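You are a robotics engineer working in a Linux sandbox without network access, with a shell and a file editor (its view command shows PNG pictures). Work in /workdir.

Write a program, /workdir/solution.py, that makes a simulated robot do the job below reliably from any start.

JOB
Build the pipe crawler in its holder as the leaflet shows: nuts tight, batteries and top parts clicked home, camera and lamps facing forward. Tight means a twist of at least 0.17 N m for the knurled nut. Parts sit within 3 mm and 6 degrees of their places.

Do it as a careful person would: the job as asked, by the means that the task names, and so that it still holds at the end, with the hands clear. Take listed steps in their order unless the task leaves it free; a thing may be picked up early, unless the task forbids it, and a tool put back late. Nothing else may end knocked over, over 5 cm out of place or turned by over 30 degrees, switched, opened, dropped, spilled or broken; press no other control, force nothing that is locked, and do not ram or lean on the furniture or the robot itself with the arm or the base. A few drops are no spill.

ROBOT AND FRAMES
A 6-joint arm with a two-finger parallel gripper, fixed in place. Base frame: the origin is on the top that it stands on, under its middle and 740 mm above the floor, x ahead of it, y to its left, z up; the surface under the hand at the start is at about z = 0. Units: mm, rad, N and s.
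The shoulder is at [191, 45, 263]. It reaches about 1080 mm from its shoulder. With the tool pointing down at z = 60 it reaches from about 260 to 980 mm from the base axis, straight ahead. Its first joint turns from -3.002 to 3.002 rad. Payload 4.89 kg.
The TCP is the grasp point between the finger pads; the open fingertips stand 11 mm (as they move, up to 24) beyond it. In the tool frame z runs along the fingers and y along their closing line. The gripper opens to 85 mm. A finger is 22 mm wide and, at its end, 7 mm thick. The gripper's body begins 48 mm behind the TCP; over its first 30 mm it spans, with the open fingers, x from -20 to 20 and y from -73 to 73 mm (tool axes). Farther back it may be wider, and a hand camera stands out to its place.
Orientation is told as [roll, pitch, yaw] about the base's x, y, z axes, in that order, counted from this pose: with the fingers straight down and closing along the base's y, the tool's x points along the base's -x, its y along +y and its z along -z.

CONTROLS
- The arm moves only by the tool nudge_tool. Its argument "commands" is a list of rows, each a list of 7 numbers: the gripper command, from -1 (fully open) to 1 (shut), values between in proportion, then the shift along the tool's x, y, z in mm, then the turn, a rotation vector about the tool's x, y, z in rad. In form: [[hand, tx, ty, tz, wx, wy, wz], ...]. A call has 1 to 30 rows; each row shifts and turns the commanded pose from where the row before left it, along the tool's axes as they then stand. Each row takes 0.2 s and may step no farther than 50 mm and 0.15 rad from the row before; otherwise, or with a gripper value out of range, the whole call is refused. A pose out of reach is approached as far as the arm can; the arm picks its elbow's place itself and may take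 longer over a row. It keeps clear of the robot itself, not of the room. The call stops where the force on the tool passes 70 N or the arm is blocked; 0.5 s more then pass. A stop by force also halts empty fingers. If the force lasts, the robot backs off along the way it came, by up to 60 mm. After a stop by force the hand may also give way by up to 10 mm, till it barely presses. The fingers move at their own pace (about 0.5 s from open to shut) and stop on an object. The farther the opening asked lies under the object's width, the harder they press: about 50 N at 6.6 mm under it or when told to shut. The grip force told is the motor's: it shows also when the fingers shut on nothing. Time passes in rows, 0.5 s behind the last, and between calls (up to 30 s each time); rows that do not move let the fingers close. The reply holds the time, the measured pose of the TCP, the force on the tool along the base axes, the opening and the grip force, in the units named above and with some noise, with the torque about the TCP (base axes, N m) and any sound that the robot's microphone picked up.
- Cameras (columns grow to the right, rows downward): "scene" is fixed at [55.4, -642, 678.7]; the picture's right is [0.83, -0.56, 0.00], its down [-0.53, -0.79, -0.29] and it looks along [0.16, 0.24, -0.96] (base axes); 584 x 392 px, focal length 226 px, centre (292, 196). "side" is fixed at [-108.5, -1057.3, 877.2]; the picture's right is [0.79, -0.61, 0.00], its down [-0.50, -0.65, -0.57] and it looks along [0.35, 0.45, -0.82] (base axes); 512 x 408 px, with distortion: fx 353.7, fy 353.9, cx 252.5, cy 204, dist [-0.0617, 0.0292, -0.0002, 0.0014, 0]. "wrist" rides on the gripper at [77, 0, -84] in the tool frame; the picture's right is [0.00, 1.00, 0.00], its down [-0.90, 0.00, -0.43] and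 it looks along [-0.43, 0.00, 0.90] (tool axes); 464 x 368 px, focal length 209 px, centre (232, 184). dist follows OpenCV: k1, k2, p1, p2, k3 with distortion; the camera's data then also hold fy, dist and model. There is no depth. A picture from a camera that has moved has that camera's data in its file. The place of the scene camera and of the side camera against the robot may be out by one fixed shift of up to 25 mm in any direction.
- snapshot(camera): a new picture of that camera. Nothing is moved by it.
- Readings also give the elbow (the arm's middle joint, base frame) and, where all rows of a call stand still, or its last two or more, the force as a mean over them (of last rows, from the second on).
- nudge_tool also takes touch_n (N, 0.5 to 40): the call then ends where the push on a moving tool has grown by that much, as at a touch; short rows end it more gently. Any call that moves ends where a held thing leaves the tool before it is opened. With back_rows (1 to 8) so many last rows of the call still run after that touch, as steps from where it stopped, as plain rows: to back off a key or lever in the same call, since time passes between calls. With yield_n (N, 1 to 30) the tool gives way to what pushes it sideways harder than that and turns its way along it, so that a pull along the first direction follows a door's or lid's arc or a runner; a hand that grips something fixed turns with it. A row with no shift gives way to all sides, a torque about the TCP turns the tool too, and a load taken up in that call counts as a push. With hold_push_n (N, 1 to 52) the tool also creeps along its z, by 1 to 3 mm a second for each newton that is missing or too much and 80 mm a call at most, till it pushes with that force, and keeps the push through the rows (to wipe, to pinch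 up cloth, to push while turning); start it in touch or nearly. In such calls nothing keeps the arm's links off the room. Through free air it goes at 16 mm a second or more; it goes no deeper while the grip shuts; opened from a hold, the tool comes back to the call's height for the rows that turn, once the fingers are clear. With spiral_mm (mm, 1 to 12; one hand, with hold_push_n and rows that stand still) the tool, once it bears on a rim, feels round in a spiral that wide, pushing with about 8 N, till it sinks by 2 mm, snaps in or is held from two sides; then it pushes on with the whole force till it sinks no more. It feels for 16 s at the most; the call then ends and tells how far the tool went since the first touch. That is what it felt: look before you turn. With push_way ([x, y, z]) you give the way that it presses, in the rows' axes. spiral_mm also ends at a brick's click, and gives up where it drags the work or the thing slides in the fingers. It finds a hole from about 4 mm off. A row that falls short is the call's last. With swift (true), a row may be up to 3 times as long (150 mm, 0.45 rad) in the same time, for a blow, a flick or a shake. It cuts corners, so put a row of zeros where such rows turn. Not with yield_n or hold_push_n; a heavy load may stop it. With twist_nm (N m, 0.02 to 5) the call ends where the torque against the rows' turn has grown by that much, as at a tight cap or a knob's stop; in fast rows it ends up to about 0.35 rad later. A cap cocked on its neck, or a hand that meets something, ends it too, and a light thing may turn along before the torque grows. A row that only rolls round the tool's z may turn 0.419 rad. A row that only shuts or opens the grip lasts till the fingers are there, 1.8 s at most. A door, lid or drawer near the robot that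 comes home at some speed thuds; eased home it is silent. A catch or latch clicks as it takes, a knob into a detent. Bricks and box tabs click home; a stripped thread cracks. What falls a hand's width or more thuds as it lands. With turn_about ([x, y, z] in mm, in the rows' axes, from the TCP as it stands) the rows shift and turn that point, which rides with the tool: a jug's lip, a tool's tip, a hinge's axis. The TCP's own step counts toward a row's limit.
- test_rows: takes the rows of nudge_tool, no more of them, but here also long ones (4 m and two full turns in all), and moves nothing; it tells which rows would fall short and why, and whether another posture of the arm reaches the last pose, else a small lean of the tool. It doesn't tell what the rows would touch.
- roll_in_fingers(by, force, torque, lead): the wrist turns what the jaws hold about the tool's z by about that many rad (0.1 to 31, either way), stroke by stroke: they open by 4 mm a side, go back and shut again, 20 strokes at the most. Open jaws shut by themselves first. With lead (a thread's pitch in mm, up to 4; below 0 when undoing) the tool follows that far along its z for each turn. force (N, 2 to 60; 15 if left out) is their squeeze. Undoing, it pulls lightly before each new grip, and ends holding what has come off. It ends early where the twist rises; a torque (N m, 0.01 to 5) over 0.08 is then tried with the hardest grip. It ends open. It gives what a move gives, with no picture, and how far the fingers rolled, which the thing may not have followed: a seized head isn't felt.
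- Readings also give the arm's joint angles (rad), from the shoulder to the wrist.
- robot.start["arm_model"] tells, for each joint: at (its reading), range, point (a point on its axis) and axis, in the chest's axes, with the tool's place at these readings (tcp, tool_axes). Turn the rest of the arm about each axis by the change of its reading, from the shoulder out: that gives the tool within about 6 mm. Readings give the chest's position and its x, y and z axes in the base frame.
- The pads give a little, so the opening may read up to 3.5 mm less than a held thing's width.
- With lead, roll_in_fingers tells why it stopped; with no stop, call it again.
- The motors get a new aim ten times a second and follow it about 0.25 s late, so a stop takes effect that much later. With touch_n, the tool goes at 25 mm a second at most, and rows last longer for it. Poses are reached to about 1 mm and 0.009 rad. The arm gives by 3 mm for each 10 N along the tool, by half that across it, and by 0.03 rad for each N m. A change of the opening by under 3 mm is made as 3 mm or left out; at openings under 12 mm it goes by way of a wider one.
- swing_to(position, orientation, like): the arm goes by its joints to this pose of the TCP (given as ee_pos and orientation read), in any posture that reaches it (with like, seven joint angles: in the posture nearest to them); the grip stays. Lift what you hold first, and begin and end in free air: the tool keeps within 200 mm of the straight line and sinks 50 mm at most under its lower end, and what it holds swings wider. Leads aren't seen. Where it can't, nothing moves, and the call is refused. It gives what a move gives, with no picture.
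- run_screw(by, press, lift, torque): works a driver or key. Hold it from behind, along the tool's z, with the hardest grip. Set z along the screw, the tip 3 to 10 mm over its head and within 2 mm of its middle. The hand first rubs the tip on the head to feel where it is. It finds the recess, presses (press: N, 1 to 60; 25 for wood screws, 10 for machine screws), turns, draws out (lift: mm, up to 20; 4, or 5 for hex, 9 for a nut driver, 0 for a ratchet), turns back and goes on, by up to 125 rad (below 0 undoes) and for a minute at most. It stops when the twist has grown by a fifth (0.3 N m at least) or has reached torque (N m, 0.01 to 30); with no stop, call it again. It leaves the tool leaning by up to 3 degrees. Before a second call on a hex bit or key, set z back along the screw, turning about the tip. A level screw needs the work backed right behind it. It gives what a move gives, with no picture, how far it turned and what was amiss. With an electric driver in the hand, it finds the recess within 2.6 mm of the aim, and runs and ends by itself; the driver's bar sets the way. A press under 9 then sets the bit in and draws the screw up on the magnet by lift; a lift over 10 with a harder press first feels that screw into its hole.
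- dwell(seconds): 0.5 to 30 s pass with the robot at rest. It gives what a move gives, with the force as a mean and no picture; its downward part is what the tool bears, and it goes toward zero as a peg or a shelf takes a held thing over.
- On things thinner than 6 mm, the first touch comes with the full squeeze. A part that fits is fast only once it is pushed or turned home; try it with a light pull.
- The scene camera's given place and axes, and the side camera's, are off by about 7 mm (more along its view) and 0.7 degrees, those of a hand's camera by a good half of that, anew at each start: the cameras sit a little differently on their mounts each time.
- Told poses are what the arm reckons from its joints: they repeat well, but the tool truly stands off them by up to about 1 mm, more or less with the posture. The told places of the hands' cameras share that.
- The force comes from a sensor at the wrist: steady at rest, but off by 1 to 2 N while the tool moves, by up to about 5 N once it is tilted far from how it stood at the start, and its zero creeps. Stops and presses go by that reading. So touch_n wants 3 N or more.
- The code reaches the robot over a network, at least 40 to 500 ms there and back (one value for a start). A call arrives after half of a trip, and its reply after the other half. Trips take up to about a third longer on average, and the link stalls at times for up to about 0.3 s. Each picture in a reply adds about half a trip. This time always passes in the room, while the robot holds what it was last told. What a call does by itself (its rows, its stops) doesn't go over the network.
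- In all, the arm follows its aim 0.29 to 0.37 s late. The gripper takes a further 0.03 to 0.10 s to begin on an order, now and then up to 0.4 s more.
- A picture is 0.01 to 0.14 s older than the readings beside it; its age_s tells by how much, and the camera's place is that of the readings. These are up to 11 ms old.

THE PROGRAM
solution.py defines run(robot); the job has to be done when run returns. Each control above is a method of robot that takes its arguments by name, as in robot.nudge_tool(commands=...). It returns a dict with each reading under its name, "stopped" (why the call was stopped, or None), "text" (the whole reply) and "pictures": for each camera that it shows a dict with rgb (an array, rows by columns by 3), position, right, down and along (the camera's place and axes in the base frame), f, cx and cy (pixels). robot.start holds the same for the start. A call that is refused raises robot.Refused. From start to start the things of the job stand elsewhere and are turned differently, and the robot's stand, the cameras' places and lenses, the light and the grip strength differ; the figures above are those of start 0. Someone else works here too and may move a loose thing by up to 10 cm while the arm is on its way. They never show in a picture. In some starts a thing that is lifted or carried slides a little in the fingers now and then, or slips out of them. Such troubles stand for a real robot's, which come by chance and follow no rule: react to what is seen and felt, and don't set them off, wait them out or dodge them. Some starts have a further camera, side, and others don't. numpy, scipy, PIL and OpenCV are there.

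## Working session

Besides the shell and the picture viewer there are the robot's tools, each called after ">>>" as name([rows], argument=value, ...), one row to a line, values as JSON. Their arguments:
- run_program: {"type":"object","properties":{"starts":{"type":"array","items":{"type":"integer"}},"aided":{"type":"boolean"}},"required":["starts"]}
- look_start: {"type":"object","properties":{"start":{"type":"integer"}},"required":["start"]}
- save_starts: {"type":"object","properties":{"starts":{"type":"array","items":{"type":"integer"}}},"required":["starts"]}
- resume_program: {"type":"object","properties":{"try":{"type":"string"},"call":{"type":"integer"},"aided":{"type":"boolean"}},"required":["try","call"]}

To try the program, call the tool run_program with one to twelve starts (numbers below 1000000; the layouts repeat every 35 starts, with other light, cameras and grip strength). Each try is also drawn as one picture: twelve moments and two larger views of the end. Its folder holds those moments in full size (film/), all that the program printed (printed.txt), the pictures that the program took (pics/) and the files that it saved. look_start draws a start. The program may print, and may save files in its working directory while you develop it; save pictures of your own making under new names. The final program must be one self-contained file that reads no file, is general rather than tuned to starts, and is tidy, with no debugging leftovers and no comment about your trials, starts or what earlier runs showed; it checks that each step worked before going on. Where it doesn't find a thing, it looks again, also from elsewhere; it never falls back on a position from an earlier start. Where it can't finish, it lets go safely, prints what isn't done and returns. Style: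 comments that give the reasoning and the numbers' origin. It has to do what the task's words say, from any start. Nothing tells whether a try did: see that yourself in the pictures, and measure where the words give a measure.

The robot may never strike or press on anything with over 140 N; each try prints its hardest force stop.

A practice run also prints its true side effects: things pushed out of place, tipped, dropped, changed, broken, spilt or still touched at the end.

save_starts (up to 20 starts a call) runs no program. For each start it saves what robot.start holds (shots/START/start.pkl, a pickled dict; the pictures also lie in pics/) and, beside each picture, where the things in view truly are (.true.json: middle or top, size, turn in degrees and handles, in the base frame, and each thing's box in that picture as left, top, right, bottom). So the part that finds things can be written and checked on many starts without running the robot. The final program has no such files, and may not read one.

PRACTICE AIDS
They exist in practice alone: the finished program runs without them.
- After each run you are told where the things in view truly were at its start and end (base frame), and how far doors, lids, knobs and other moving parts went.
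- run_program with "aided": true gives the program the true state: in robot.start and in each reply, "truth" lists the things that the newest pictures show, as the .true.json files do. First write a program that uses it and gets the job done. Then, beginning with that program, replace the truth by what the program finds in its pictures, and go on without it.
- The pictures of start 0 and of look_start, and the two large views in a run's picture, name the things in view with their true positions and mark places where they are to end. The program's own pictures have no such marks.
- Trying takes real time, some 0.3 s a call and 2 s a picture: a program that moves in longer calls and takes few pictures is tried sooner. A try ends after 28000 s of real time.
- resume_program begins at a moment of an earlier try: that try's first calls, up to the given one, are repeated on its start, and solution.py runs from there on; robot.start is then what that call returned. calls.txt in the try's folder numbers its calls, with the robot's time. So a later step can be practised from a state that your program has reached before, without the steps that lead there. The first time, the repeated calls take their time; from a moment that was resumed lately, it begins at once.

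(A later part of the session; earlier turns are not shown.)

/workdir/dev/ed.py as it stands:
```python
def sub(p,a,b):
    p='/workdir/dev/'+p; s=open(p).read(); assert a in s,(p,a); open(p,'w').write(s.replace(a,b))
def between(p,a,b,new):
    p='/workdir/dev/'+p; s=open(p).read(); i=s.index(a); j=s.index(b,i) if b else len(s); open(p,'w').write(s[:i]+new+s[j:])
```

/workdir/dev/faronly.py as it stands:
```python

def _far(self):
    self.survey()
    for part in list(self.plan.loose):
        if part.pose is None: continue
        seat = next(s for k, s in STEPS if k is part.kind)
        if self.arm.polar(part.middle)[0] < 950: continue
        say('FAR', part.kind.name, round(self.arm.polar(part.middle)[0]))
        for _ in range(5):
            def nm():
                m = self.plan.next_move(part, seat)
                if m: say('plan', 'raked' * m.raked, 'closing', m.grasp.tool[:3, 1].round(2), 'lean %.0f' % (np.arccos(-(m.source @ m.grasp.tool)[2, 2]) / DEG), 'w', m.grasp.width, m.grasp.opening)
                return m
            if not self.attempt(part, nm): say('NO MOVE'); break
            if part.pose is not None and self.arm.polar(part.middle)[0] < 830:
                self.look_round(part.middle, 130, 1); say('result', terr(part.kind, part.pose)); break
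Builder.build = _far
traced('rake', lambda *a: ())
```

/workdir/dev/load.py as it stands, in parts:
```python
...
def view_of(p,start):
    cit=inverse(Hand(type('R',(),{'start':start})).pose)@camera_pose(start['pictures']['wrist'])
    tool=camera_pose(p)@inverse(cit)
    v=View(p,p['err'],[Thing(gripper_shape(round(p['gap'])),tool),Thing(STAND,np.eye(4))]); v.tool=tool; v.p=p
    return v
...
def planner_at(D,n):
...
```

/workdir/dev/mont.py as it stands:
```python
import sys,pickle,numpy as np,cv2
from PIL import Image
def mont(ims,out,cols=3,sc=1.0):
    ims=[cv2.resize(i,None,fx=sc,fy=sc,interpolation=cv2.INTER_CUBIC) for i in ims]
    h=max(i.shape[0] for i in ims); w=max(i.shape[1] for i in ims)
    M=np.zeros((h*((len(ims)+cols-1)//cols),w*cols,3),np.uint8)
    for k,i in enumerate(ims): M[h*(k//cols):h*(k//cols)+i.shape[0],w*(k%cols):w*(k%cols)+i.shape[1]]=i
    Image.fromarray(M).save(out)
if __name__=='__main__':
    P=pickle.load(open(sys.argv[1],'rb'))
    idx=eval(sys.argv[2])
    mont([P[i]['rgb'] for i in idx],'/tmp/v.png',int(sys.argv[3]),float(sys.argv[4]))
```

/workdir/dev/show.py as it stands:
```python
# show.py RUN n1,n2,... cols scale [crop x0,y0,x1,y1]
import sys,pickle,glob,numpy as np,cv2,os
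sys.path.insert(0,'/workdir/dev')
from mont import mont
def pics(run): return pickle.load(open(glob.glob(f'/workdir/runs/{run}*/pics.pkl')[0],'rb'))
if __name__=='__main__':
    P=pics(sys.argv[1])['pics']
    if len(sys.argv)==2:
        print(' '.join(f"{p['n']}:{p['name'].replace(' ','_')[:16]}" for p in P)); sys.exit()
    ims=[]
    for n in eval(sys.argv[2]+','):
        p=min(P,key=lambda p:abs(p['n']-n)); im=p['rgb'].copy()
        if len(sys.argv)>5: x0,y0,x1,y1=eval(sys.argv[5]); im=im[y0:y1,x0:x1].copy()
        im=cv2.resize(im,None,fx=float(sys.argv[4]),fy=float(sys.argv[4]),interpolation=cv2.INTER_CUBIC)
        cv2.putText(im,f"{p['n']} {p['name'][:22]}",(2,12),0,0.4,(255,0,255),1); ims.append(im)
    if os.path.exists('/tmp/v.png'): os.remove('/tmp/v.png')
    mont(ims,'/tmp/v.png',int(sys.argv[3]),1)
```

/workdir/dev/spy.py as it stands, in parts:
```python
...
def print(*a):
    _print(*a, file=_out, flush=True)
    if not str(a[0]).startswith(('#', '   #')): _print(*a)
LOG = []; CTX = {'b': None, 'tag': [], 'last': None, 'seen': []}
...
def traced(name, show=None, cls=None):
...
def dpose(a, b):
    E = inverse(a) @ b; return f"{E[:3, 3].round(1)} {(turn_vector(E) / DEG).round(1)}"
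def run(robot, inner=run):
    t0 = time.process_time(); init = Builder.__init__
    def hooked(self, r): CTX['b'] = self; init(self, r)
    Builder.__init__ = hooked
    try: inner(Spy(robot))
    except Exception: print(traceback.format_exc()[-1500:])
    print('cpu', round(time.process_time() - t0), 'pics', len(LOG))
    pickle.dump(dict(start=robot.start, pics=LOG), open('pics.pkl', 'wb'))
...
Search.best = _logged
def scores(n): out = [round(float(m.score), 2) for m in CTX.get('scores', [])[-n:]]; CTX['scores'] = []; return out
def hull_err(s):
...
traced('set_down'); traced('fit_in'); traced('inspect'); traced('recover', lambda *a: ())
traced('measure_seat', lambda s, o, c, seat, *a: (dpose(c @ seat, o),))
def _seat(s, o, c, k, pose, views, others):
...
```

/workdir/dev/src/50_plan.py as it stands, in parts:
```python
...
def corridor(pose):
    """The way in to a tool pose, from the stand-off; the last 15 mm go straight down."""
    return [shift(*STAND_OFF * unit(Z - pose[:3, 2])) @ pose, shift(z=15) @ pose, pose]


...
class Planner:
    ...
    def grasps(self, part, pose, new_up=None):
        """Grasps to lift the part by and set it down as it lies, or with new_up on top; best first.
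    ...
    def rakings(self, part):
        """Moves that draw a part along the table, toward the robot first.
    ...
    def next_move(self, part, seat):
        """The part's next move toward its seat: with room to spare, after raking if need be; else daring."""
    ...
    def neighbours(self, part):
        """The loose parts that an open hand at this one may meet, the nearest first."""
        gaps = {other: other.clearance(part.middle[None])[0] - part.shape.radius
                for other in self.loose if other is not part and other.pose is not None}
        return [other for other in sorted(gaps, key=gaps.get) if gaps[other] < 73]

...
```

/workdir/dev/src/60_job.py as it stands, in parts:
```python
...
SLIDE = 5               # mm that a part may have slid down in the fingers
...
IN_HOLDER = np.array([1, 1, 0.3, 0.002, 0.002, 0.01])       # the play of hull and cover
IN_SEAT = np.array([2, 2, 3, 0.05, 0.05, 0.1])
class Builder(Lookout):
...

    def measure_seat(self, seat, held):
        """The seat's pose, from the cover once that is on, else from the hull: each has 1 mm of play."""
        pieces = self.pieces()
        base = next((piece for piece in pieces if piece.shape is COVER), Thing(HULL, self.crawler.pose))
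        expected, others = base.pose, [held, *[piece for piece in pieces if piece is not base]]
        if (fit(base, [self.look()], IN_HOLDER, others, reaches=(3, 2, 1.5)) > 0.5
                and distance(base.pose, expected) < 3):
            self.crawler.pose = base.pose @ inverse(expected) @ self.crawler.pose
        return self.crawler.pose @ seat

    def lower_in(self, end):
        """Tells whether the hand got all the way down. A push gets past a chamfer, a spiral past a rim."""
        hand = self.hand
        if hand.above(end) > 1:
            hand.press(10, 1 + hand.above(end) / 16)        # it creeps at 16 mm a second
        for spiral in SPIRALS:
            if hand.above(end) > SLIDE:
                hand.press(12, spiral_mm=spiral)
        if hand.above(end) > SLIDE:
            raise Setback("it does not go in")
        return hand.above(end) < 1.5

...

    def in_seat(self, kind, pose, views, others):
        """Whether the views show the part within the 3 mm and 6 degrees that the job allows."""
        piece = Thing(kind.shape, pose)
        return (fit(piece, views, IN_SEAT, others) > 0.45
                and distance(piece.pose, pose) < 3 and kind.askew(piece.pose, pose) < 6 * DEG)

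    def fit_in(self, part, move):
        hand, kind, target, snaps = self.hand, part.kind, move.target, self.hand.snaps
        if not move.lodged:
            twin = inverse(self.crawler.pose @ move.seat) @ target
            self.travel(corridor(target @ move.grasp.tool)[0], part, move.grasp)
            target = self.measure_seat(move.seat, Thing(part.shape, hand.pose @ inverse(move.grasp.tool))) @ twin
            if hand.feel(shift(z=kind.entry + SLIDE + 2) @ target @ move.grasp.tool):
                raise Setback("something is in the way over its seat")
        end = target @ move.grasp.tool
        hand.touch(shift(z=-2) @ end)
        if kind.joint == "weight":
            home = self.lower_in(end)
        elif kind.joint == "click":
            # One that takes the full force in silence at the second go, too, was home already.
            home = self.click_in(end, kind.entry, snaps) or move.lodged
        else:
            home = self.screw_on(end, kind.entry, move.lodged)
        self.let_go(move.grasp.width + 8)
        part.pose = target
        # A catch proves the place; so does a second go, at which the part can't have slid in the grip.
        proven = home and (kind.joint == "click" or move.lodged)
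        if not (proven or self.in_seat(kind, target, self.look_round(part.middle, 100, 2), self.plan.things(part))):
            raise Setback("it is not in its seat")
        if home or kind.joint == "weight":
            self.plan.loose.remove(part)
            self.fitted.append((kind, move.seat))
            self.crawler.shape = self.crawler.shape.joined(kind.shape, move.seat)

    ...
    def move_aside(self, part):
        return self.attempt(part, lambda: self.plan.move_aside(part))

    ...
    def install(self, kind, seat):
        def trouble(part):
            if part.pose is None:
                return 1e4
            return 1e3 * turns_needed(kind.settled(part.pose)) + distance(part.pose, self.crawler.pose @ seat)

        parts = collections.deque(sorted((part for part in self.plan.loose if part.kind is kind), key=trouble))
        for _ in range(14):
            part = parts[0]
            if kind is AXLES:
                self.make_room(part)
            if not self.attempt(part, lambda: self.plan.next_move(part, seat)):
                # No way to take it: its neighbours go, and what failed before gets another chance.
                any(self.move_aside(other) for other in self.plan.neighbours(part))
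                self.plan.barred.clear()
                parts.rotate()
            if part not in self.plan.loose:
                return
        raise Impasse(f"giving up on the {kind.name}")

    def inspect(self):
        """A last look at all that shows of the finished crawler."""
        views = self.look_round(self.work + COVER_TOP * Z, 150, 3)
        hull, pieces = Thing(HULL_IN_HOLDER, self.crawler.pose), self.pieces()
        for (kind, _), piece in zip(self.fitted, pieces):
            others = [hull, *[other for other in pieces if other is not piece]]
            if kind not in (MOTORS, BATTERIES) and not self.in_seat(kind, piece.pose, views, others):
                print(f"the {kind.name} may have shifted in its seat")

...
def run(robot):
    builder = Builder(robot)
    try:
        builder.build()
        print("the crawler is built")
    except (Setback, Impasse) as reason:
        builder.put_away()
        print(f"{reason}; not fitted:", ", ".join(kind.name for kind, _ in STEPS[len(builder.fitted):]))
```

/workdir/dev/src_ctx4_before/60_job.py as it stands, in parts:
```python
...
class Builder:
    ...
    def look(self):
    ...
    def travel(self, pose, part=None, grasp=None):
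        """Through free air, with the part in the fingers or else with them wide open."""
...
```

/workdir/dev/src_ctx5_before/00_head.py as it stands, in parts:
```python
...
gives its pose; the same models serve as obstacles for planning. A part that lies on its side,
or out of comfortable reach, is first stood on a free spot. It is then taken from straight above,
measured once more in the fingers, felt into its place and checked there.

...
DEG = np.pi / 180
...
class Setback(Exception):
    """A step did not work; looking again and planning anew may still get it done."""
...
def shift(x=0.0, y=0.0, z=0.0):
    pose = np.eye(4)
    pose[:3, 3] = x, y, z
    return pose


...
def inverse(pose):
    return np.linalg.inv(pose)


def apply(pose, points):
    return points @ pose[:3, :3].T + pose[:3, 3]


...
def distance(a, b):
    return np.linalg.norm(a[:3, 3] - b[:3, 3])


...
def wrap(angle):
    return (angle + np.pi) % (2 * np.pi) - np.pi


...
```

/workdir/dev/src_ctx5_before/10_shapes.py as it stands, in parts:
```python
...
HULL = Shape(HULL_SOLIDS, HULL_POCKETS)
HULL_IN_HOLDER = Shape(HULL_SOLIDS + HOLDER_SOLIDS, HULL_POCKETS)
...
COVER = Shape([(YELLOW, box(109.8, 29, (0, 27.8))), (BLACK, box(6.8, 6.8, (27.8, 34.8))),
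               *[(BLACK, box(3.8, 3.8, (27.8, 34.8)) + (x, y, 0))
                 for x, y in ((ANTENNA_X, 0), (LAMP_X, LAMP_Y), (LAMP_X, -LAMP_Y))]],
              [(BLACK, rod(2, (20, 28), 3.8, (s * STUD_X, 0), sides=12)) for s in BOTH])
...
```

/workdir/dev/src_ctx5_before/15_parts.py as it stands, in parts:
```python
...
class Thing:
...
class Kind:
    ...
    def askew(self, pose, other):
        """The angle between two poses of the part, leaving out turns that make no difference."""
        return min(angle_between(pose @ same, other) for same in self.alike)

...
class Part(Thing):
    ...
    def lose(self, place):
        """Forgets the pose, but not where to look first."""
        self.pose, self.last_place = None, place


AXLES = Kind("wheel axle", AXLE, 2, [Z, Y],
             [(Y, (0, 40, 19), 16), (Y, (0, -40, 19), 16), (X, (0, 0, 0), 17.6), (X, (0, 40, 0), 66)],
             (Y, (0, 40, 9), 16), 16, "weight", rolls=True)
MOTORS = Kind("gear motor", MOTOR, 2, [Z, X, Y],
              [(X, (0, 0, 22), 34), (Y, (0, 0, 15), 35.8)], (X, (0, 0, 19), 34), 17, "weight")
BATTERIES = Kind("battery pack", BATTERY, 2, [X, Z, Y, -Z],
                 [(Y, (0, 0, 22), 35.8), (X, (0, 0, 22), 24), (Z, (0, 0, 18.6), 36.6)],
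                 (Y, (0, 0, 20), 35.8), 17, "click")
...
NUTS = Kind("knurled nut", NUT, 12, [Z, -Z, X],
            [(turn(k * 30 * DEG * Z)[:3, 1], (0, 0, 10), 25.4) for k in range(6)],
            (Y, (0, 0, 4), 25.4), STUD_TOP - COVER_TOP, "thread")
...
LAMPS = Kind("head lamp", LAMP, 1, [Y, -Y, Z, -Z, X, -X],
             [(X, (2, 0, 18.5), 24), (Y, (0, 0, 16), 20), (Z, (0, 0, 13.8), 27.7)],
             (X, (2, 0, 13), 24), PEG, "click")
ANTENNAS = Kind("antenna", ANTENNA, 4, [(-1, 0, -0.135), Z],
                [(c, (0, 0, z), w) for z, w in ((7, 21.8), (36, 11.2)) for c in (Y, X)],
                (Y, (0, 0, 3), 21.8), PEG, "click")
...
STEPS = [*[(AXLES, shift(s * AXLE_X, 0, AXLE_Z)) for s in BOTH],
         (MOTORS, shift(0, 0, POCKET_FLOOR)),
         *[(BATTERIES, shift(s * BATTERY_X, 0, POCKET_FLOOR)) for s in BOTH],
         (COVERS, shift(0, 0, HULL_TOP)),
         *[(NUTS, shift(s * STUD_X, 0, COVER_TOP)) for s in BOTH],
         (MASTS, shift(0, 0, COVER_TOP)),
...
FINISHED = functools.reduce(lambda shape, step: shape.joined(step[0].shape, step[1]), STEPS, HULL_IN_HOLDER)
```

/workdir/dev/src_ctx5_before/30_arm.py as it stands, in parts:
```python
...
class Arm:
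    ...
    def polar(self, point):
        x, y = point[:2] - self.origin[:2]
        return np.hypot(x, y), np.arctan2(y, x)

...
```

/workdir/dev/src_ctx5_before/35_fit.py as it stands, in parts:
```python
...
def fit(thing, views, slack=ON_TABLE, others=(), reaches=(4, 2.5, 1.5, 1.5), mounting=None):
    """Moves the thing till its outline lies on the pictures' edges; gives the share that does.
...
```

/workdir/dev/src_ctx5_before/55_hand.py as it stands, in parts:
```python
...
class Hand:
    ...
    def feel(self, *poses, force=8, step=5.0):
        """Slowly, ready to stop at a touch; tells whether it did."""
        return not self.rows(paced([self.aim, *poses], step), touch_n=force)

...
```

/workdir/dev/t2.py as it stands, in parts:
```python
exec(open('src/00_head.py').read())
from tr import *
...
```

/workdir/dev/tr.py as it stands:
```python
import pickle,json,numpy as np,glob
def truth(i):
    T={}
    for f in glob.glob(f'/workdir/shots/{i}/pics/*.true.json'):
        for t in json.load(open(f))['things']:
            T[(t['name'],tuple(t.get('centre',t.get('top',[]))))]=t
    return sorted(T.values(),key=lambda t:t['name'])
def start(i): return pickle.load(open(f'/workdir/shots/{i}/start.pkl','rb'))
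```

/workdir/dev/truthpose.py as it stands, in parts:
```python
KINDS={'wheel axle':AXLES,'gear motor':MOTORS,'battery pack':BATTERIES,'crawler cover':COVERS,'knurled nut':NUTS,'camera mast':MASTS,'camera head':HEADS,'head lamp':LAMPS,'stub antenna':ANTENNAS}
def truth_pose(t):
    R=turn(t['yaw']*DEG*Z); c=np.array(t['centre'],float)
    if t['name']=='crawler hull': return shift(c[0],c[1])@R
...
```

```bash
cd /workdir/dev; ./py <<'EOF'
from load import *
D=pics('015_start147'); P,p=planner_at(D,59); part=next(x for x in P.loose if x.kind is ANTENNAS)
R=list(itertools.islice(P.rakings(part),8)); print(len(R))
for m in R:
    print(P.arm.polar(m.target[:3,3]),next(P.grasps(part,m.target),None) is not None,next(P.grasps(part,m.target,Z),None) is not None)
D=pics('014_start112'); P,p=planner_at(D,314); part=next(x for x in P.loose if x.kind is ANTENNAS); print([(x.kind.name,x.middle) for x in P.loose])
P.loose=[x for x in P.loose if x.kind is LAMPS]+[part]; part.pose=m.source
t0=time.time(); m=P.next_move(part,STEPS[10][1]); print(m and m.raked,time.time()-t0)
EOF
```

```text
2
(np.float64(890.2030070835617), np.float64(-0.7443058518758782)) True True
(np.float64(897.791716641819), np.float64(-0.6945169043300504)) True False
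[('antenna', array([ 834.61, -669.81,    8.6 ])), ('head lamp', array([805.7 , -97.5 ,   9.98])), ('head lamp', array([ 753.17, -209.  ,   10.23]))]
True 0.28307509422302246
```

```bash
cd /workdir; for s in 107 108 109 110 111 112 113 114; do echo "== $s"; grep -B3 -A4 -E "slipped|missed|in the way|does not|not in its" runs/014_start$s/log.txt | cut -c1-210 | head -40; done
```

```text
== 107
   #196 roll {by: 31, force: 15, torque: 0.25, lead: 1.0} d=[ 0.1  2.7 -0.3] F=[-0.1, -0.4, 0.0] gap=37.2 fingers rolled: 15.708 | strokes: 6
   #197 roll {by: 31, force: 15, torque: 0.25, lead: 1.0} d=[ 0.2  2.5 -1.7] F=[-0.4, -0.3, -0.4] gap=36.4 fingers rolled: 5.061 | strokes: 4 | stopped: the twist at the wrist rose to the torque asked for
#203 t=690 in_seat knurled nut 2 0.79 False [ 3.3 -0.5 -2. ] [ 0.7 -0.8 -2.1] err [-0.5 -2.   1.7] 0deg tilt 0/0 z 78 
knurled nut: it is not in its seat
#204 t=693 recover 
#215 t=716 study knurled nut [559. -27.  72.] [0.0, 0.6, 0.63, 0.52] err [-0.1  1.5 -0.5] 2deg tilt 2/0 z 78 cpu 7
#215 t=716 find knurled nut err [-0.1  1.5 -0.5] 2deg tilt 2/0 z 78 [560. -28.  77.] cpu 8
#218 t=733 locate knurled nut [0.48, 0.0] True err [ 0.2  1.7 -0.6] 2deg tilt 2/0 z 78 
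#221 t=742 take seat  gap 23.6 of 25.4 lean 2 r 501 DARING 
   #222 nudg {} d=[558.5 -31.2 184.2] F=[0.4, -0.4, 0.3] gap=0.0 stopped in row 11: the held thing left the tool
knurled nut: it slipped from the grip
#224 t=748 recover 
#235 t=774 study knurled nut [589.  10.   7.] [0.0, 0.0, 0.48, 0.39, 0.0] err [0.8 0.9 0. ] -0deg tilt 3/3 z 88 cpu 9
#242 t=797 study knurled nut [563.  20.  72.] [0.0, 0.0, 0.51, 0.47, 0.5] err [ 0.6  1.  -0.2] 0deg tilt 3/3 z 88 cpu 9
#248 t=818 study knurled nut [559. -32.  44.] [0.0, 0.0, 0.3, 0.35, 0.32] err [ 0.6  0.2 -0.2] 8deg tilt 11/3 z 88 cpu 9
--
   #896 nudg {hold_p: 8, spiral: 3} d=[-2.3 -0.3  2. ] F=[2.8, 0.1, 4.2] gap=26.4 went: [-2.4, 0.3, -4.2]
   #898 roll {by: 31, force: 15, torque: 0.25, lead: 1.0} d=[-0.3 -1.3  2.8] F=[1.5, 0.0, -1.0] gap=0.0 fingers rolled: 1.047 | strokes: 1 | stopped: the grip shut on nothing
#904 t=2506 in_seat knurled nut 2 0.17 False [0.2 1.1 0.8] [0.6 0.2 0.9] err [ -3.5 -48.   -6.3] 0deg tilt 0/0 z 86 !! 
knurled nut: it is not in its seat
#905 t=2509 recover 
#915 t=2531 study knurled nut [539.  26.   7.] [0.0, 0.0, 0.38, 0.37, 0.42] err [0.3 1.8 0.4] 12deg tilt 12/0 z 86 cpu 7
#921 t=2550 study knurled nut [563.  22.  72.] [0.28, 0.0, 0.51, 0.51, 0.48] err [ 0.2  1.5 -0.5] 1deg tilt 1/0 z 86 cpu 7
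#928 t=2572 study knurled nut [559. -32.  44.] [0.28, 0.0, 0.3, 0.64, 0.34] err [-0.3 -0.2 -7.3] 7deg tilt 7/0 z 86 !! cpu 5
#928 t=2572 find knurled nut err [-0.3 -0.2 -7.3] 7deg tilt 7/0 z 86 !! [563.  16.  79.] cpu 20
#930 t=2581 locate knurled nut [0.69, 0.0] True err [ 0.8 -3.  -7.2] 7deg tilt 7/0 z 86 !! 
   #931 nudg {touch_: 8} d=[ 6.2 47.6  3.4] F=[0.7, 0.0, 0.4] gap=47.9 stopped in row 20: TOUCH
knurled nut: something is in the way
#933 t=2590 recover 
#944 t=2614 study knurled nut [583.  -1.   7.] [0.0, 0.21, 0.49, 0.43, 0.2] err [0.5 1.3 0.5] 4deg tilt 4/0 z 86 cpu 7
#951 t=2636 study knurled nut [564.  22.  72.] [0.3, 0.0, 0.51, 0.51, 0.54] err [ 0.1  1.5 -0.5] 2deg tilt 2/0 z 86 cpu 8
#951 t=2636 find knurled nut err [ 0.1  1.5 -0.5] 2deg tilt 2/0 z 86 [563.  18.  85.] cpu 16
--
#968 t=2694 take seat  gap 24.0 of 25.4 lean 0 r 504  
#970 t=2695 measure_seat [-0.  0.  0.] [ 0. -0.  0.] 
   #971 nudg {touch_: 8} d=[559.7 -31.3 164.1] F=[1.8, 0.4, -9.6] gap=23.6 stopped in row 7: TOUCH
knurled nut: something is in the way over its seat
   #973 nudg {} d=[560.7 -32.4 219.2] F=[1.7, -0.3, -1.1] gap=0.0 stopped in row 4: the held thing left the tool
#975 t=2704 recover 
#986 t=2729 study knurled nut [569.   7.   7.] [0.2, 0.22, 0.51, 0.45, 0.25] err [0.4 0.9 0.4] 4deg tilt 4/0 z 86 cpu 7
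== 108
   #56 nudg {touch_: 4} d=[0.1 0.  0.5] F=[-0.3, -0.8, 0.4] gap=16.8 stopped in row 19: TOUCH
#62 t=159 in_seat wheel axle 2 0.76 True [-0.2  0.7  0.1] [0.1 0.4 0.1] err [-0.7  1.   0.1] 0deg tilt 0/0 z 38 
#64 t=164 locate gear motor [0.78, 0.78] True err [-0.8  0.6 -0.4] 1deg tilt 0/0 z 19 
gear motor: the fingers missed it
#68 t=173 recover 
#79 t=199 study gear motor [435.  96.  15.] [0.77, 0.3, 0.34, 0.3, 0.79] err [-1.2  0.5 -0.2] 0deg tilt 0/0 z 19 
#79 t=199 find gear motor err [-1.2  0.5 -0.2] 0deg tilt 0/0 z 19 [437.  99.  19.] cpu 5
#81 t=203 locate gear motor [0.79, 0.79] True err [-0.9  0.6 -0.3] 0deg tilt 0/0 z 19 
== 109
   #218 roll {by: 3, force: 15, torque: 0.19, lead: 1} d=[ 551.8 -240.8   99.7] F=[0.4, -0.2, 0.4] gap=37.1 fingers rolled: 0.0 | strokes: 2 | stopped: the twist at the wrist rose to the torque asked for
#222 t=940 locate camera mast [0.58, 0.59] True err [-0.3 -0.6 -0.2] 1deg tilt 101/101 z 12 
   #225 nudg {} d=[ 696.5 -684.7  100.5] F=[1.1, -0.4, -0.2] gap=0.0 stopped in row 5: the held thing left the tool
camera mast: it slipped from the grip
#227 t=953 recover 
#237 t=976 study camera mast [ 709. -688.   15.] [0.18, 0.67, 0.61, 0.35, 0.14] err [-0.9  0.2 -0.2] 1deg tilt 101/101 z 12 cpu 13
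#237 t=976 find camera mast err [-0.9  0.2 -0.2] 1deg tilt 101/101 z 12 [ 714. -688.   12.] cpu 15
#239 t=996 locate camera mast [0.59, 0.59] True err [-0.3  0.2 -0.2] 1deg tilt 101/101 z 12 
== 110
   #61 nudg {hold_p: 10} d=[ 0.2 -0.5  0.6] F=[-2.5, 1.9, 8.2] gap=16.8 
#68 t=168 in_seat wheel axle 2 0.68 True [-1.3  0.8  0.1] [-0.3  0.4  0. ] err [-0.9  0.4  0.1] 0deg tilt 0/0 z 38 
#70 t=173 locate gear motor [0.75, 0.75] True err [ 0.6 -0.6 -0.4] 1deg tilt 0/0 z 19 
gear motor: the fingers missed it
#74 t=184 recover 
#85 t=210 study gear motor [589. -37.  15.] [0.45, 0.37, 0.7, 0.3, 0.73] err [-0.5 -0.9 -0.3] 0deg tilt 0/0 z 19 
#85 t=210 find gear motor err [-0.5 -0.9 -0.3] 0deg tilt 0/0 z 19 [588. -35.  19.] cpu 5
#87 t=215 locate gear motor [0.73, 0.73] True err [-0.4 -1.  -0.3] 0deg tilt 0/0 z 19 
== 111
== 112
#131 t=325 locate battery pack [0.77, 0.77] True err [ 0.3 -0.6 -0. ] 0deg tilt 90/90 z 12 
#134 t=334 take move  gap 36.0 of 35.8 lean 21 r 417  
   #135 nudg {} d=[553.5   3.5 123.3] F=[-0.8, -1.0, 1.4] gap=0.0 stopped in row 12: the held thing left the tool
battery pack: it slipped from the grip
#137 t=340 recover 
#147 t=363 study battery pack [474. 111.  72.] [0.78, 0.78, 0.14, 0.0, 0.8] err [ 0.7 -0.1  0.2] 173deg tilt 90/90 z 12 
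#147 t=363 find battery pack err [ 0.7 -0.1  0.2] 173deg tilt 90/90 z 12 [473. 136.  12.] cpu 4
#149 t=368 locate battery pack [0.72, 0.71] True err [ 1.1 -0.   0.2] 173deg tilt 90/90 z 12 
--
   #238 roll {by: 3, force: 15, torque: 0.19, lead: 1} d=[ 551.8 -170.    99.5] F=[0.0, -0.2, 0.0] gap=37.3 fingers rolled: 0.0 | strokes: 2 | stopped: the twist at the wrist rose to the torque asked for
#242 t=920 locate camera mast [0.53, 0.53] True err [ 0.2  0.1 -0.2] 1deg tilt 101/101 z 12 
   #245 nudg {} d=[ 876.9 -541.1  109.6] F=[-1.3, -0.6, 0.1] gap=0.0 stopped in row 7: the held thing left the tool
camera mast: it slipped from the grip
#247 t=932 recover 
#257 t=952 study camera mast [ 858. -529.   72.] [0.67, 0.56, 0.67, 0.49, 0.32] err [-0.1  0.5  0.9] 1deg tilt 100/101 z 12 cpu 14
#257 t=952 find camera mast err [-0.1  0.5  0.9] 1deg tilt 100/101 z 12 [ 874. -541.   13.] cpu 16
#259 t=969 locate camera mast [0.58, 0.57] True err [-0.8 -0.1  0.9] 1deg tilt 100/101 z 12 
--
   #309 nudg {touch_: 4} d=[-0.4 -0.5  6.5] F=[-0.8, -1.7, 0.1] gap=32.0 stopped in row 9: TOUCH
   #310 nudg {hold_p: 50, spiral: 3} d=[-2.1 -0.5 -1.3] F=[0.7, -0.7, 1.2] gap=32.0 went: [-2.3, -0.2, -7.0] | heard: snap | stopped in row 5: SANK
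#314 t=1134 locate antenna [0.83, 0.82] True err [ 0.2 -0.6  0.6] 1deg tilt 97/98 z 8 
antenna: the fingers missed it
#318 t=1145 recover 
#328 t=1164 study antenna [ 853. -682.   16.] [0.83, 0.0, 0.83, 0.85] err [-0.1 -0.2 -0.3] 1deg tilt 98/98 z 9 
#328 t=1164 find antenna err [-0.1 -0.2 -0.3] 1deg tilt 98/98 z 9 [ 865. -673.    9.] 
#330 t=1170 locate antenna [0.8, 0.8] True err [-0.2  0.1 -0.3] 2deg tilt 97/98 z 9 
antenna: the fingers missed it
#334 t=1181 recover 
#344 t=1200 study antenna [ 885. -685.   16.] [0.78, 0.0, 0.78, 0.84] err [-0.1  0.5  0.8] 1deg tilt 98/98 z 8 
#344 t=1200 find antenna err [-0.1  0.5  0.8] 1deg tilt 98/98 z 8 [ 900. -680.    9.] 
giving up on the antenna; not fitted: antenna, head lamp, head lamp
== 113
== 114
```

```bash
cd /workdir; for s in 108 109 110 111 113 114; do echo "== $s"; tail -n 16 runs/014_start$s/log.txt | grep -E "in_seat|may have" | cut -c1-170; done; cat dev/tseat.py
```

```text
== 108
#357 t=1247 in_seat wheel axle 3 0.82 True [-0.9  0.9 -1.4] [-0.5  0.3 -0.5] err [-1.5  0.3  0.2] 1deg tilt 0/0 z 38 
#357 t=1247 in_seat wheel axle 3 0.80 True [ 0.  -0.  -0.9] [-0.3  0.9  0.3] err [-0.3  1.1  0.1] 0deg tilt 0/0 z 38 
#357 t=1247 in_seat cover 3 0.81 True [-1.3 -0.1 -0.5] [-1.5 -0.1  0.5] err [-0.4 -0.4  0.6] 1deg tilt 0/0 z 61 
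#357 t=1247 in_seat knurled nut 3 0.86 True [-0.1  0.3 -1.1] [ 0.7 -1.4  0.2] err [-1.1 -0.2  1.8] 0deg tilt 0/0 z 78 
#357 t=1247 in_seat knurled nut 3 0.89 True [-0.6  0.1 -1.6] [-0.1  1.5 -0.9] err [-0.8  0.4  1.7] 0deg tilt 0/0 z 78 
#357 t=1247 in_seat camera mast 3 0.76 True [-0.7  0.7 -0.2] [ 1.4 -3.1 -1. ] err [-0.5 -0.4  0.8] 0deg tilt 0/0 z 95 
#357 t=1247 in_seat camera head 3 0.82 True [-1.2  0.7 -0.4] [ 0.1  2.2 -0. ] err [-0.8 -0.2  1.2] 2deg tilt 0/2 z 131 
#357 t=1247 in_seat antenna 3 0.82 True [-2.4 -0.3 -0.7] [-0.2  0.2  1. ] err [ 0.5 -1.   0.9] 1deg tilt 0/0 z 99 
#357 t=1247 in_seat head lamp 3 0.74 True [-0.8  2.1 -1.6] [1.3 1.  1.1] err [-0.5 -1.3  0.9] 1deg tilt 0/0 z 85 
#357 t=1247 in_seat head lamp 3 0.68 True [-1.  -0.3 -0.7] [-4.5  0.2  0. ] err [-1.  -0.6  1. ] 1deg tilt 0/0 z 85 
== 109
#383 t=1453 in_seat wheel axle 3 0.80 True [-1.7 -0.1 -1.5] [ 0.2 -0.  -1.3] err [ 0.6 -0.6  0.1] 1deg tilt 0/0 z 38 
#383 t=1453 in_seat wheel axle 3 0.77 True [-0.4 -2.6 -1.4] [ 0.6  0.2 -0.8] err [1.5 0.9 0.2] 1deg tilt 0/0 z 38 
#383 t=1453 in_seat cover 3 0.86 True [-1.7 -0.6 -0.6] [ 0.1 -0.1 -1.2] err [ 0.5 -0.4  0.5] 1deg tilt 0/0 z 61 
#383 t=1453 in_seat knurled nut 3 0.90 True [-0.7  0.9 -1.6] [ 1.6 -0.8 -0.8] err [-0.  -1.   1.7] 0deg tilt 0/0 z 78 
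#383 t=1453 in_seat knurled nut 3 0.90 True [-0.7 -2.  -1.8] [0.4 0.3 2.4] err [1.  0.3 1.8] 0deg tilt 0/0 z 78 
#383 t=1453 in_seat camera mast 3 0.77 True [-1.2  0.3 -0.2] [ 3.8 -1.9  0.1] err [ 0.4 -0.4  0.8] 0deg tilt 0/0 z 95 
#383 t=1453 in_seat camera head 3 0.81 True [-1.3 -0.6 -0.5] [-0.4  0.1 -1.3] err [ 1.1 -0.1  1.1] 1deg tilt 0/1 z 131 
#383 t=1453 in_seat antenna 3 0.76 False [-2.7  1.5 -0.6] [-0.1  0.4 -2.4] err [ 0.6 -2.7  0.8] 1deg tilt 0/0 z 99 
the antenna may have shifted in its seat
#383 t=1453 in_seat head lamp 3 0.75 False [-2.7 -2.9 -1.3] [-1.1  3.3 -2. ] err [2.1 0.5 1. ] 0deg tilt 0/0 z 85 
the head lamp may have shifted in its seat
#383 t=1453 in_seat head lamp 3 0.71 False [-1.4 -2.4 -1.2] [-0.2  1.4 -1.3] err [1.7 0.2 1.1] 1deg tilt 0/0 z 85 
the head lamp may have shifted in its seat
== 110
#384 t=1351 in_seat wheel axle 3 0.71 False [-2.3 -0.2 -2.2] [-0.4  0.  -0.9] err [ 1.  -1.   0.3] 1deg tilt 0/0 z 38 
the wheel axle may have shifted in its seat
#384 t=1351 in_seat wheel axle 3 0.67 True [ 0.5 -1.2 -1.9] [-0.3 -0.1 -0.7] err [0.9 0.5 0.2] 1deg tilt 0/0 z 38 
#384 t=1351 in_seat cover 3 0.81 True [-1.4 -1.4 -0.4] [-0.9  0.  -1. ] err [ 1.5 -0.3  0.6] 1deg tilt 0/0 z 61 
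#384 t=1351 in_seat knurled nut 3 0.87 True [-1.   0.6 -1.6] [-1.  -0.2  0.8] err [-0.4 -1.3  1.9] 0deg tilt 0/0 z 78 
#384 t=1351 in_seat knurled nut 3 0.83 True [-1.2 -1.6 -1.7] [-1.2  1.7 -0.2] err [ 1.3 -0.3  1.8] 0deg tilt 0/0 z 78 
#384 t=1351 in_seat camera mast 3 0.57 False [-0.1 -0.4  3.7] [ 1.4 -3.2 -2.5] err [ 1.4 -0.3  0.9] 1deg tilt 0/0 z 95 
the camera mast may have shifted in its seat
#384 t=1351 in_seat camera head 3 0.72 True [-1.4 -0.9 -0.1] [-0.1  2.6 -0.9] err [ 1.1 -0.1  1.2] 3deg tilt 0/3 z 131 
#384 t=1351 in_seat antenna 3 0.69 False [-2.8  0.6 -0.9] [-0.2  0.5 -1.9] err [ 1.  -2.3  1. ] 2deg tilt 0/0 z 99 
the antenna may have shifted in its seat
#384 t=1351 in_seat head lamp 3 0.64 False [-2.1 -2.4 -1.6] [0.1 2.  0. ] err [2.9 0.1 1. ] 1deg tilt 0/0 z 85 
the head lamp may have shifted in its seat
#384 t=1351 in_seat head lamp 3 0.59 True [-2.2 -1.5 -1.2] [ 2.1  3.4 -1.3] err [2.2 1.  1. ] 1deg tilt 0/0 z 85 
== 111
#424 t=1502 in_seat wheel axle 3 0.72 True [-2. -0. -1.] [-0.4  1.4 -0.2] err [ 1.4 -0.8  0.2] 0deg tilt 0/0 z 38 
#424 t=1502 in_seat wheel axle 3 0.72 True [-1.1 -0.7 -0.2] [ 0.1 -1.5 -0.2] err [ 0.6 -1.  -0.3] 0deg tilt 0/120 z 38 
#424 t=1502 in_seat cover 3 0.81 True [-0.3 -0.4  0.4] [-1.4 -0.1  0.6] err [ 0.  -1.   0.3] 1deg tilt 0/0 z 61 
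#424 t=1502 in_seat knurled nut 3 0.83 True [-1.2  0.  -0.8] [-0.3 -0.3  1.4] err [ 0.8 -1.4  1.7] 0deg tilt 0/0 z 78 
#424 t=1502 in_seat knurled nut 3 0.86 True [-1.4 -0.3 -0.7] [-2.2  0.7 -0.3] err [ 0.2 -1.7  1.4] 0deg tilt 0/0 z 78 
#424 t=1502 in_seat camera mast 3 0.69 True [-1.1 -0.  -2.2] [-1.3  2.5  1.8] err [ 0.  -1.1  0.6] 1deg tilt 0/0 z 95 
#424 t=1502 in_seat camera head 3 0.75 True [-0.4  0.2 -0.2] [ 0.1 -0.9 -0.4] err [-0.2 -0.9  0.9] 1deg tilt 0/1 z 131 
#424 t=1502 in_seat antenna 3 0.78 True [-1.6 -0.9 -0.4] [ 0.  -0.   0.5] err [ 1.6 -0.   1. ] 1deg tilt 0/0 z 99 
#424 t=1502 in_seat head lamp 3 0.70 True [-0.4  1.6 -0.8] [0.5 1.  1.3] err [-1.8 -2.5  0.5] 1deg tilt 0/0 z 85 
#424 t=1502 in_seat head lamp 3 0.67 True [-0.5  1.3  0.7] [-0.4 -1.2 -0.9] err [-2.  -3.   0.5] 0deg tilt 0/0 z 85 !! 
== 113
#389 t=1301 in_seat wheel axle 3 0.71 True [-1.4  0.1 -1.2] [-0.2 -0.8 -0.6] err [ 1.2 -1.7 -0. ] 1deg tilt 0/0 z 38 
#389 t=1301 in_seat wheel axle 3 0.69 True [-0.7 -0.3 -1.5] [-0.6 -0.2 -0.4] err [ 2.2 -1.8  0.1] 0deg tilt 0/0 z 38 
#389 t=1301 in_seat cover 3 0.83 True [-0.3  1.1 -0.4] [-0.1 -0.1 -0.2] err [ 1.2 -3.2  0.4] 0deg tilt 0/0 z 61 
#389 t=1301 in_seat knurled nut 3 0.88 True [-1.3  0.4 -1.3] [-0.8  0.5 -1.6] err [ 2.1 -1.8  1.6] 0deg tilt 0/0 z 78 
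#389 t=1301 in_seat knurled nut 3 0.89 True [-1.4  0.2 -1.4] [-1.5  2.1  3.3] err [ 2.1 -2.6  1.7] 0deg tilt 0/0 z 78 !! 
#389 t=1301 in_seat camera mast 3 0.71 True [-0.1  1.  -0.3] [ 0.7 -1.5 -1. ] err [ 1.1 -3.2  0.7] 0deg tilt 0/0 z 95 
#389 t=1301 in_seat camera head 3 0.73 True [ 0.1  1.1 -0.1] [ 0.1 -1.5 -1.4] err [ 1.5 -3.2  1. ] 1deg tilt 0/1 z 131 !! 
#389 t=1301 in_seat antenna 3 0.79 True [-1.6  1.5 -0.7] [-0.   0.4 -0.2] err [ 2.1 -2.6  0.7] 0deg tilt 0/0 z 99 
#389 t=1301 in_seat head lamp 3 0.72 True [-0.7  1.7 -1.3] [ 1.5  2.  -1.2] err [ 1.  -2.9  1. ] 0deg tilt 0/0 z 85 
#389 t=1301 in_seat head lamp 3 0.69 True [-0.7  1.5 -1.1] [ 1.2  1.9 -1.2] err [ 1.2 -2.9  1. ] 0deg tilt 0/0 z 85 
== 114
#390 t=1388 in_seat wheel axle 3 0.69 True [-0.9 -0.3 -2. ] [-1.   0.2 -0.2] err [ 0.1 -0.2  0.4] 0deg tilt 0/0 z 38 
#390 t=1388 in_seat wheel axle 3 0.73 True [ 0.7  2.4 -1.5] [-1.   0.   0.2] err [-2.3 -2.1 -0.2] 1deg tilt 0/0 z 38 
#390 t=1388 in_seat cover 3 0.76 True [ 0.1  1.2 -0.2] [ 1.1 -0.   0.3] err [-1.  -0.2  0.5] 0deg tilt 0/0 z 61 
#390 t=1388 in_seat knurled nut 3 0.80 True [-0.4  0.7 -1.4] [ 1.2 -0.8  0.2] err [-0.4 -0.8  1.9] 0deg tilt 0/0 z 78 
#390 t=1388 in_seat knurled nut 3 0.83 True [-0.6  1.4 -1.7] [ 0.6  0.9 -0. ] err [-0.7 -1.8  1.5] 0deg tilt 0/0 z 78 
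#390 t=1388 in_seat camera mast 3 0.64 True [0.8 0.5 0.3] [ 0.5 -1.3 -0.9] err [-1.  -0.4  0.7] 0deg tilt 0/0 z 95 
#390 t=1388 in_seat camera head 3 0.70 True [-0.4  0.6 -0.5] [-0.1  1.2  0.1] err [-1.3 -1.2  1.1] 0deg tilt 0/0 z 131 
#390 t=1388 in_seat antenna 3 0.69 True [-1.2  0.2 -0.7] [-0.2  0.4 -0.8] err [ 0.3 -1.6  1.1] 0deg tilt 0/0 z 99 
#390 t=1388 in_seat head lamp 3 0.69 True [ 0.1  1.4 -1.6] [0.6 0.7 0.7] err [-1.5 -1.6  0.6] 0deg tilt 0/0 z 85 
#390 t=1388 in_seat head lamp 3 0.61 True [-0.6  1.4 -1. ] [0.2 1.9 0.2] err [-0.9 -1.   0.7] 0deg tilt 0/0 z 85 
from load import *
for run in sys.argv[1:]:
    D=pics(run); last=0; prev=None
    for p in D['pics']:
        if p['seated']>last:
            last=p['seated']; kind,seat=STEPS[last-1]; H=p['crawler']; v=view_of(p,D['start'])
            others=[Thing(HULL_IN_HOLDER,H)]+[Thing(k.shape,H@s) for k,s in STEPS[:last-1]]
            out=[]
            for vv,d in ((v,shift()),(v,shift(z=-4)),(v,shift(z=-7)),(v,shift(4)),(v,shift(0,4)),(prev,shift())):
                if vv is None: continue
                pose=H@d@seat; t=Thing(kind.shape,pose); s=fit(t,[vv],IN_SEAT,others)
                out.append(f'{s:.2f} {distance(t.pose,pose):.1f} {kind.askew(t.pose,pose)/DEG:.0f}')
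            print(run[-6:],kind.name.ljust(13),' | '.join(out)); prev=v
```

```bash
cd /workdir/dev; ls ../runs/014_start108 ../runs/014_start108/film | head -30; ./py <<'EOF'
from ed import *
p='src/60_job.py'
between(p,"    def measure_seat(self, seat, held):","    def lower_in(",'''    def measure_crawler(self, views, others=()):
        """Takes its pose from the cover once that is on, else from the hull: each has 1 mm of play."""
        pieces = self.pieces()
        base = next((piece for piece in pieces if piece.shape is COVER), Thing(HULL, self.crawler.pose))
        expected, others = base.pose, [*others, *[piece for piece in pieces if piece is not base]]
        if fit(base, views, IN_HOLDER, others, reaches=(3, 2, 1.5)) > 0.5 and distance(base.pose, expected) < 3:
            self.crawler.pose = base.pose @ inverse(expected) @ self.crawler.pose

''')
between(p,"    def in_seat(self, kind, pose, views, others):","    def fit_in(",'''    def in_seat(self, kind, pose, views, others):
        """Whether the views show the part within the job's 3 mm and 6 degrees, and 1 mm for the camera."""
        piece = Thing(kind.shape, pose)
        return (fit(piece, views, IN_SEAT, others) > 0.45
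                and distance(piece.pose, pose) < 4 and kind.askew(piece.pose, pose) < 6 * DEG)

''')
between(p,"    def fit_in(self, part, move):","        end = target @ move.grasp.tool\n",'''    def fit_in(self, part, move):
        hand, kind, target, snaps = self.hand, part.kind, move.target, self.hand.snaps
        if not move.lodged:
            in_crawler = inverse(self.crawler.pose) @ target
            self.travel(corridor(target @ move.grasp.tool)[0], part, move.grasp)
            self.measure_crawler([self.look()], [Thing(part.shape, hand.pose @ inverse(move.grasp.tool))])
            target = self.crawler.pose @ in_crawler
            if hand.feel(shift(z=kind.entry + SLIDE + 2) @ target @ move.grasp.tool):
                raise Setback("something is in the way over its seat")
''')
sub(p,'''        hull, pieces = Thing(HULL_IN_HOLDER, self.crawler.pose), self.pieces()
''','''        self.measure_crawler(views)
        hull, pieces = Thing(HULL_IN_HOLDER, self.crawler.pose), self.pieces()
''')
sub(p,'''                # No way to take it: its neighbours go, and what failed before gets another chance.
                any(self.move_aside(other) for other in self.plan.neighbours(part))
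''','''                # No way to take it: a neighbour goes, else it is looked at anew; and what failed
                # before gets another chance.
                if not any(self.move_aside(other) for other in self.plan.neighbours(part)):
                    part.lose(part.middle)
''')
sub(p,'''    except (Setback, Impasse) as reason:
''','''    except Exception as reason:     # whatever ends the job, the hand has to let go safely
''')
p='src/00_head.py'
sub(p,'''or out of comfortable reach, is first stood on a free spot. It is then taken from straight above,
measured once more in the fingers, felt into its place and checked there.''','''or out of comfortable reach, is first stood on a free spot. It is then taken from straight above,
felt into its place and checked there: by the snap of its catch, by its torque, or by sight.''')
p='spy.py'
sub(p,"traced('measure_seat', lambda s, o, c, seat, *a: (dpose(c @ seat, o),))","traced('measure_crawler', lambda s, o, c, *a: (dpose(c, s.crawler.pose),)); traced('rake', lambda *a: ())")
sub(p,"def scores(n):",'''def verdict():
    T = {}
    for t in CTX['seen'][-400:]:
        T[t.get('id') or (t['name'], tuple(np.round(np.array(t['centre']) / 20)))] = t
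    ts = [t for p in LOG[-3:] for t in p['truth'] or []]
    hull = [t for t in CTX['seen'] if t['name'] == 'crawler hull']
    if not hull: return
    H, out = truth_pose(hull[-1]), []
    for kind, seat in STEPS:
        c = [t for t in ts if KINDS.get(t['name']) is kind]
        if not c: continue
        m = apply(H @ seat, kind.shape.middle); t = min(c, key=lambda t: np.linalg.norm(t['centre'] - m)); d = (t['centre'] - m) @ H[:3, :3]
        yaw = min(abs(wrap((t['yaw'] - hull[-1]['yaw']) * DEG + 2 * np.pi * k / len(kind.twins))) for k in range(len(kind.twins))) / DEG
        out.append(f"{kind.name.split()[-1]} {np.hypot(*d[:2]):.1f}/{d[2]:.1f}/{t.get('tilt', 0) * (kind is not AXLES)}/{yaw * (kind is not NUTS):.0f}")
    _print('verdict xy/z/tilt/yaw', 'hull z', hull[-1]['centre'][2], *out, file=_out, flush=True)
def scores(n):''')
sub(p,"    print('cpu', round","    verdict()\n    print('cpu', round")
sub('faronly.py',"traced('rake', lambda *a: ())\n","")
EOF
./py <<'EOF'
from load import *
for s in (108,109,110,111,113,114):
    D=pics(f'014_start{s}'); PP=D['pics'][-3:]; V=[view_of(p,D['start']) for p in PP]
    b=Builder.__new__(Builder); b.crawler=Thing(FINISHED,PP[0]['crawler']); b.fitted=list(STEPS); b.measure_crawler(V)
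    hull, pieces = Thing(HULL_IN_HOLDER, b.crawler.pose), b.pieces(); out=[]
    for (kind,_),piece in zip(STEPS,pieces):
        if kind in (MOTORS,BATTERIES): continue
        t=Thing(kind.shape,piece.pose); q=fit(t,V,IN_SEAT,[hull,*[o for o in pieces if o is not piece]]); out.append(f'{q:.2f}/{distance(t.pose,piece.pose):.1f}/{kind.askew(t.pose,piece.pose)/DEG:.0f}')
    print(s,*out)
print(PP[-1]['truth'][0])
EOF
./build.sh dev; rm -f log.txt ../log.txt
```

```text
../runs/014_start108:
calls.txt
film
film.png
log.txt
pics
pics.pkl
printed.txt
solution.py

../runs/014_start108/film:
00_0s.png
01_33s.png
02_95s.png
03_128s.png
04_164s.png
05_239s.png
06_301s.png
07_425s.png
08_633s.png
09_847s.png
10_1172s.png
11_1247s.png
108 0.82/1.6/1 0.80/1.8/1 0.85/0.5/1 0.88/1.3/2 0.89/1.7/2 0.77/0.4/4 0.82/0.3/2 0.83/1.6/1 0.74/1.7/2 0.74/1.0/1
109 0.80/1.8/0 0.75/2.1/1 0.89/0.4/1 0.91/1.7/2 0.88/1.8/1 0.79/0.4/2 0.81/0.5/0 0.76/1.1/1 0.75/1.3/4 0.72/1.0/1
110 0.71/2.4/0 0.68/2.8/0 0.83/0.4/1 0.87/1.6/2 0.83/1.7/2 0.66/0.3/3 0.72/0.2/3 0.68/1.7/1 0.64/1.5/2 0.59/1.3/2
111 0.72/2.2/2 0.72/1.7/2 0.81/0.3/1 0.84/1.4/1 0.86/1.7/3 0.70/1.7/2 0.75/0.4/1 0.78/1.4/0 0.70/1.3/2 0.67/0.6/3
113 0.71/2.1/1 0.70/1.9/1 0.78/0.8/2 0.87/2.0/1 0.89/1.9/4 0.72/0.7/2 0.73/0.4/2 0.78/1.5/0 0.72/1.6/3 0.70/1.1/4
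114 0.69/2.3/1 0.73/2.1/1 0.83/0.3/1 0.81/1.5/1 0.84/1.9/1 0.67/1.1/2 0.70/0.7/1 0.68/1.4/1 0.69/1.6/1 0.61/1.4/2
{'name': 'wheel axle', 'centre': [538.0, -228.0, 38.0], 'size': [66.0, 97.0, 66.0], 'yaw': -45.0, 'tilt': 0, 'foot_top_z': [5.0, 71.0]}
1891 ../solution.py
```

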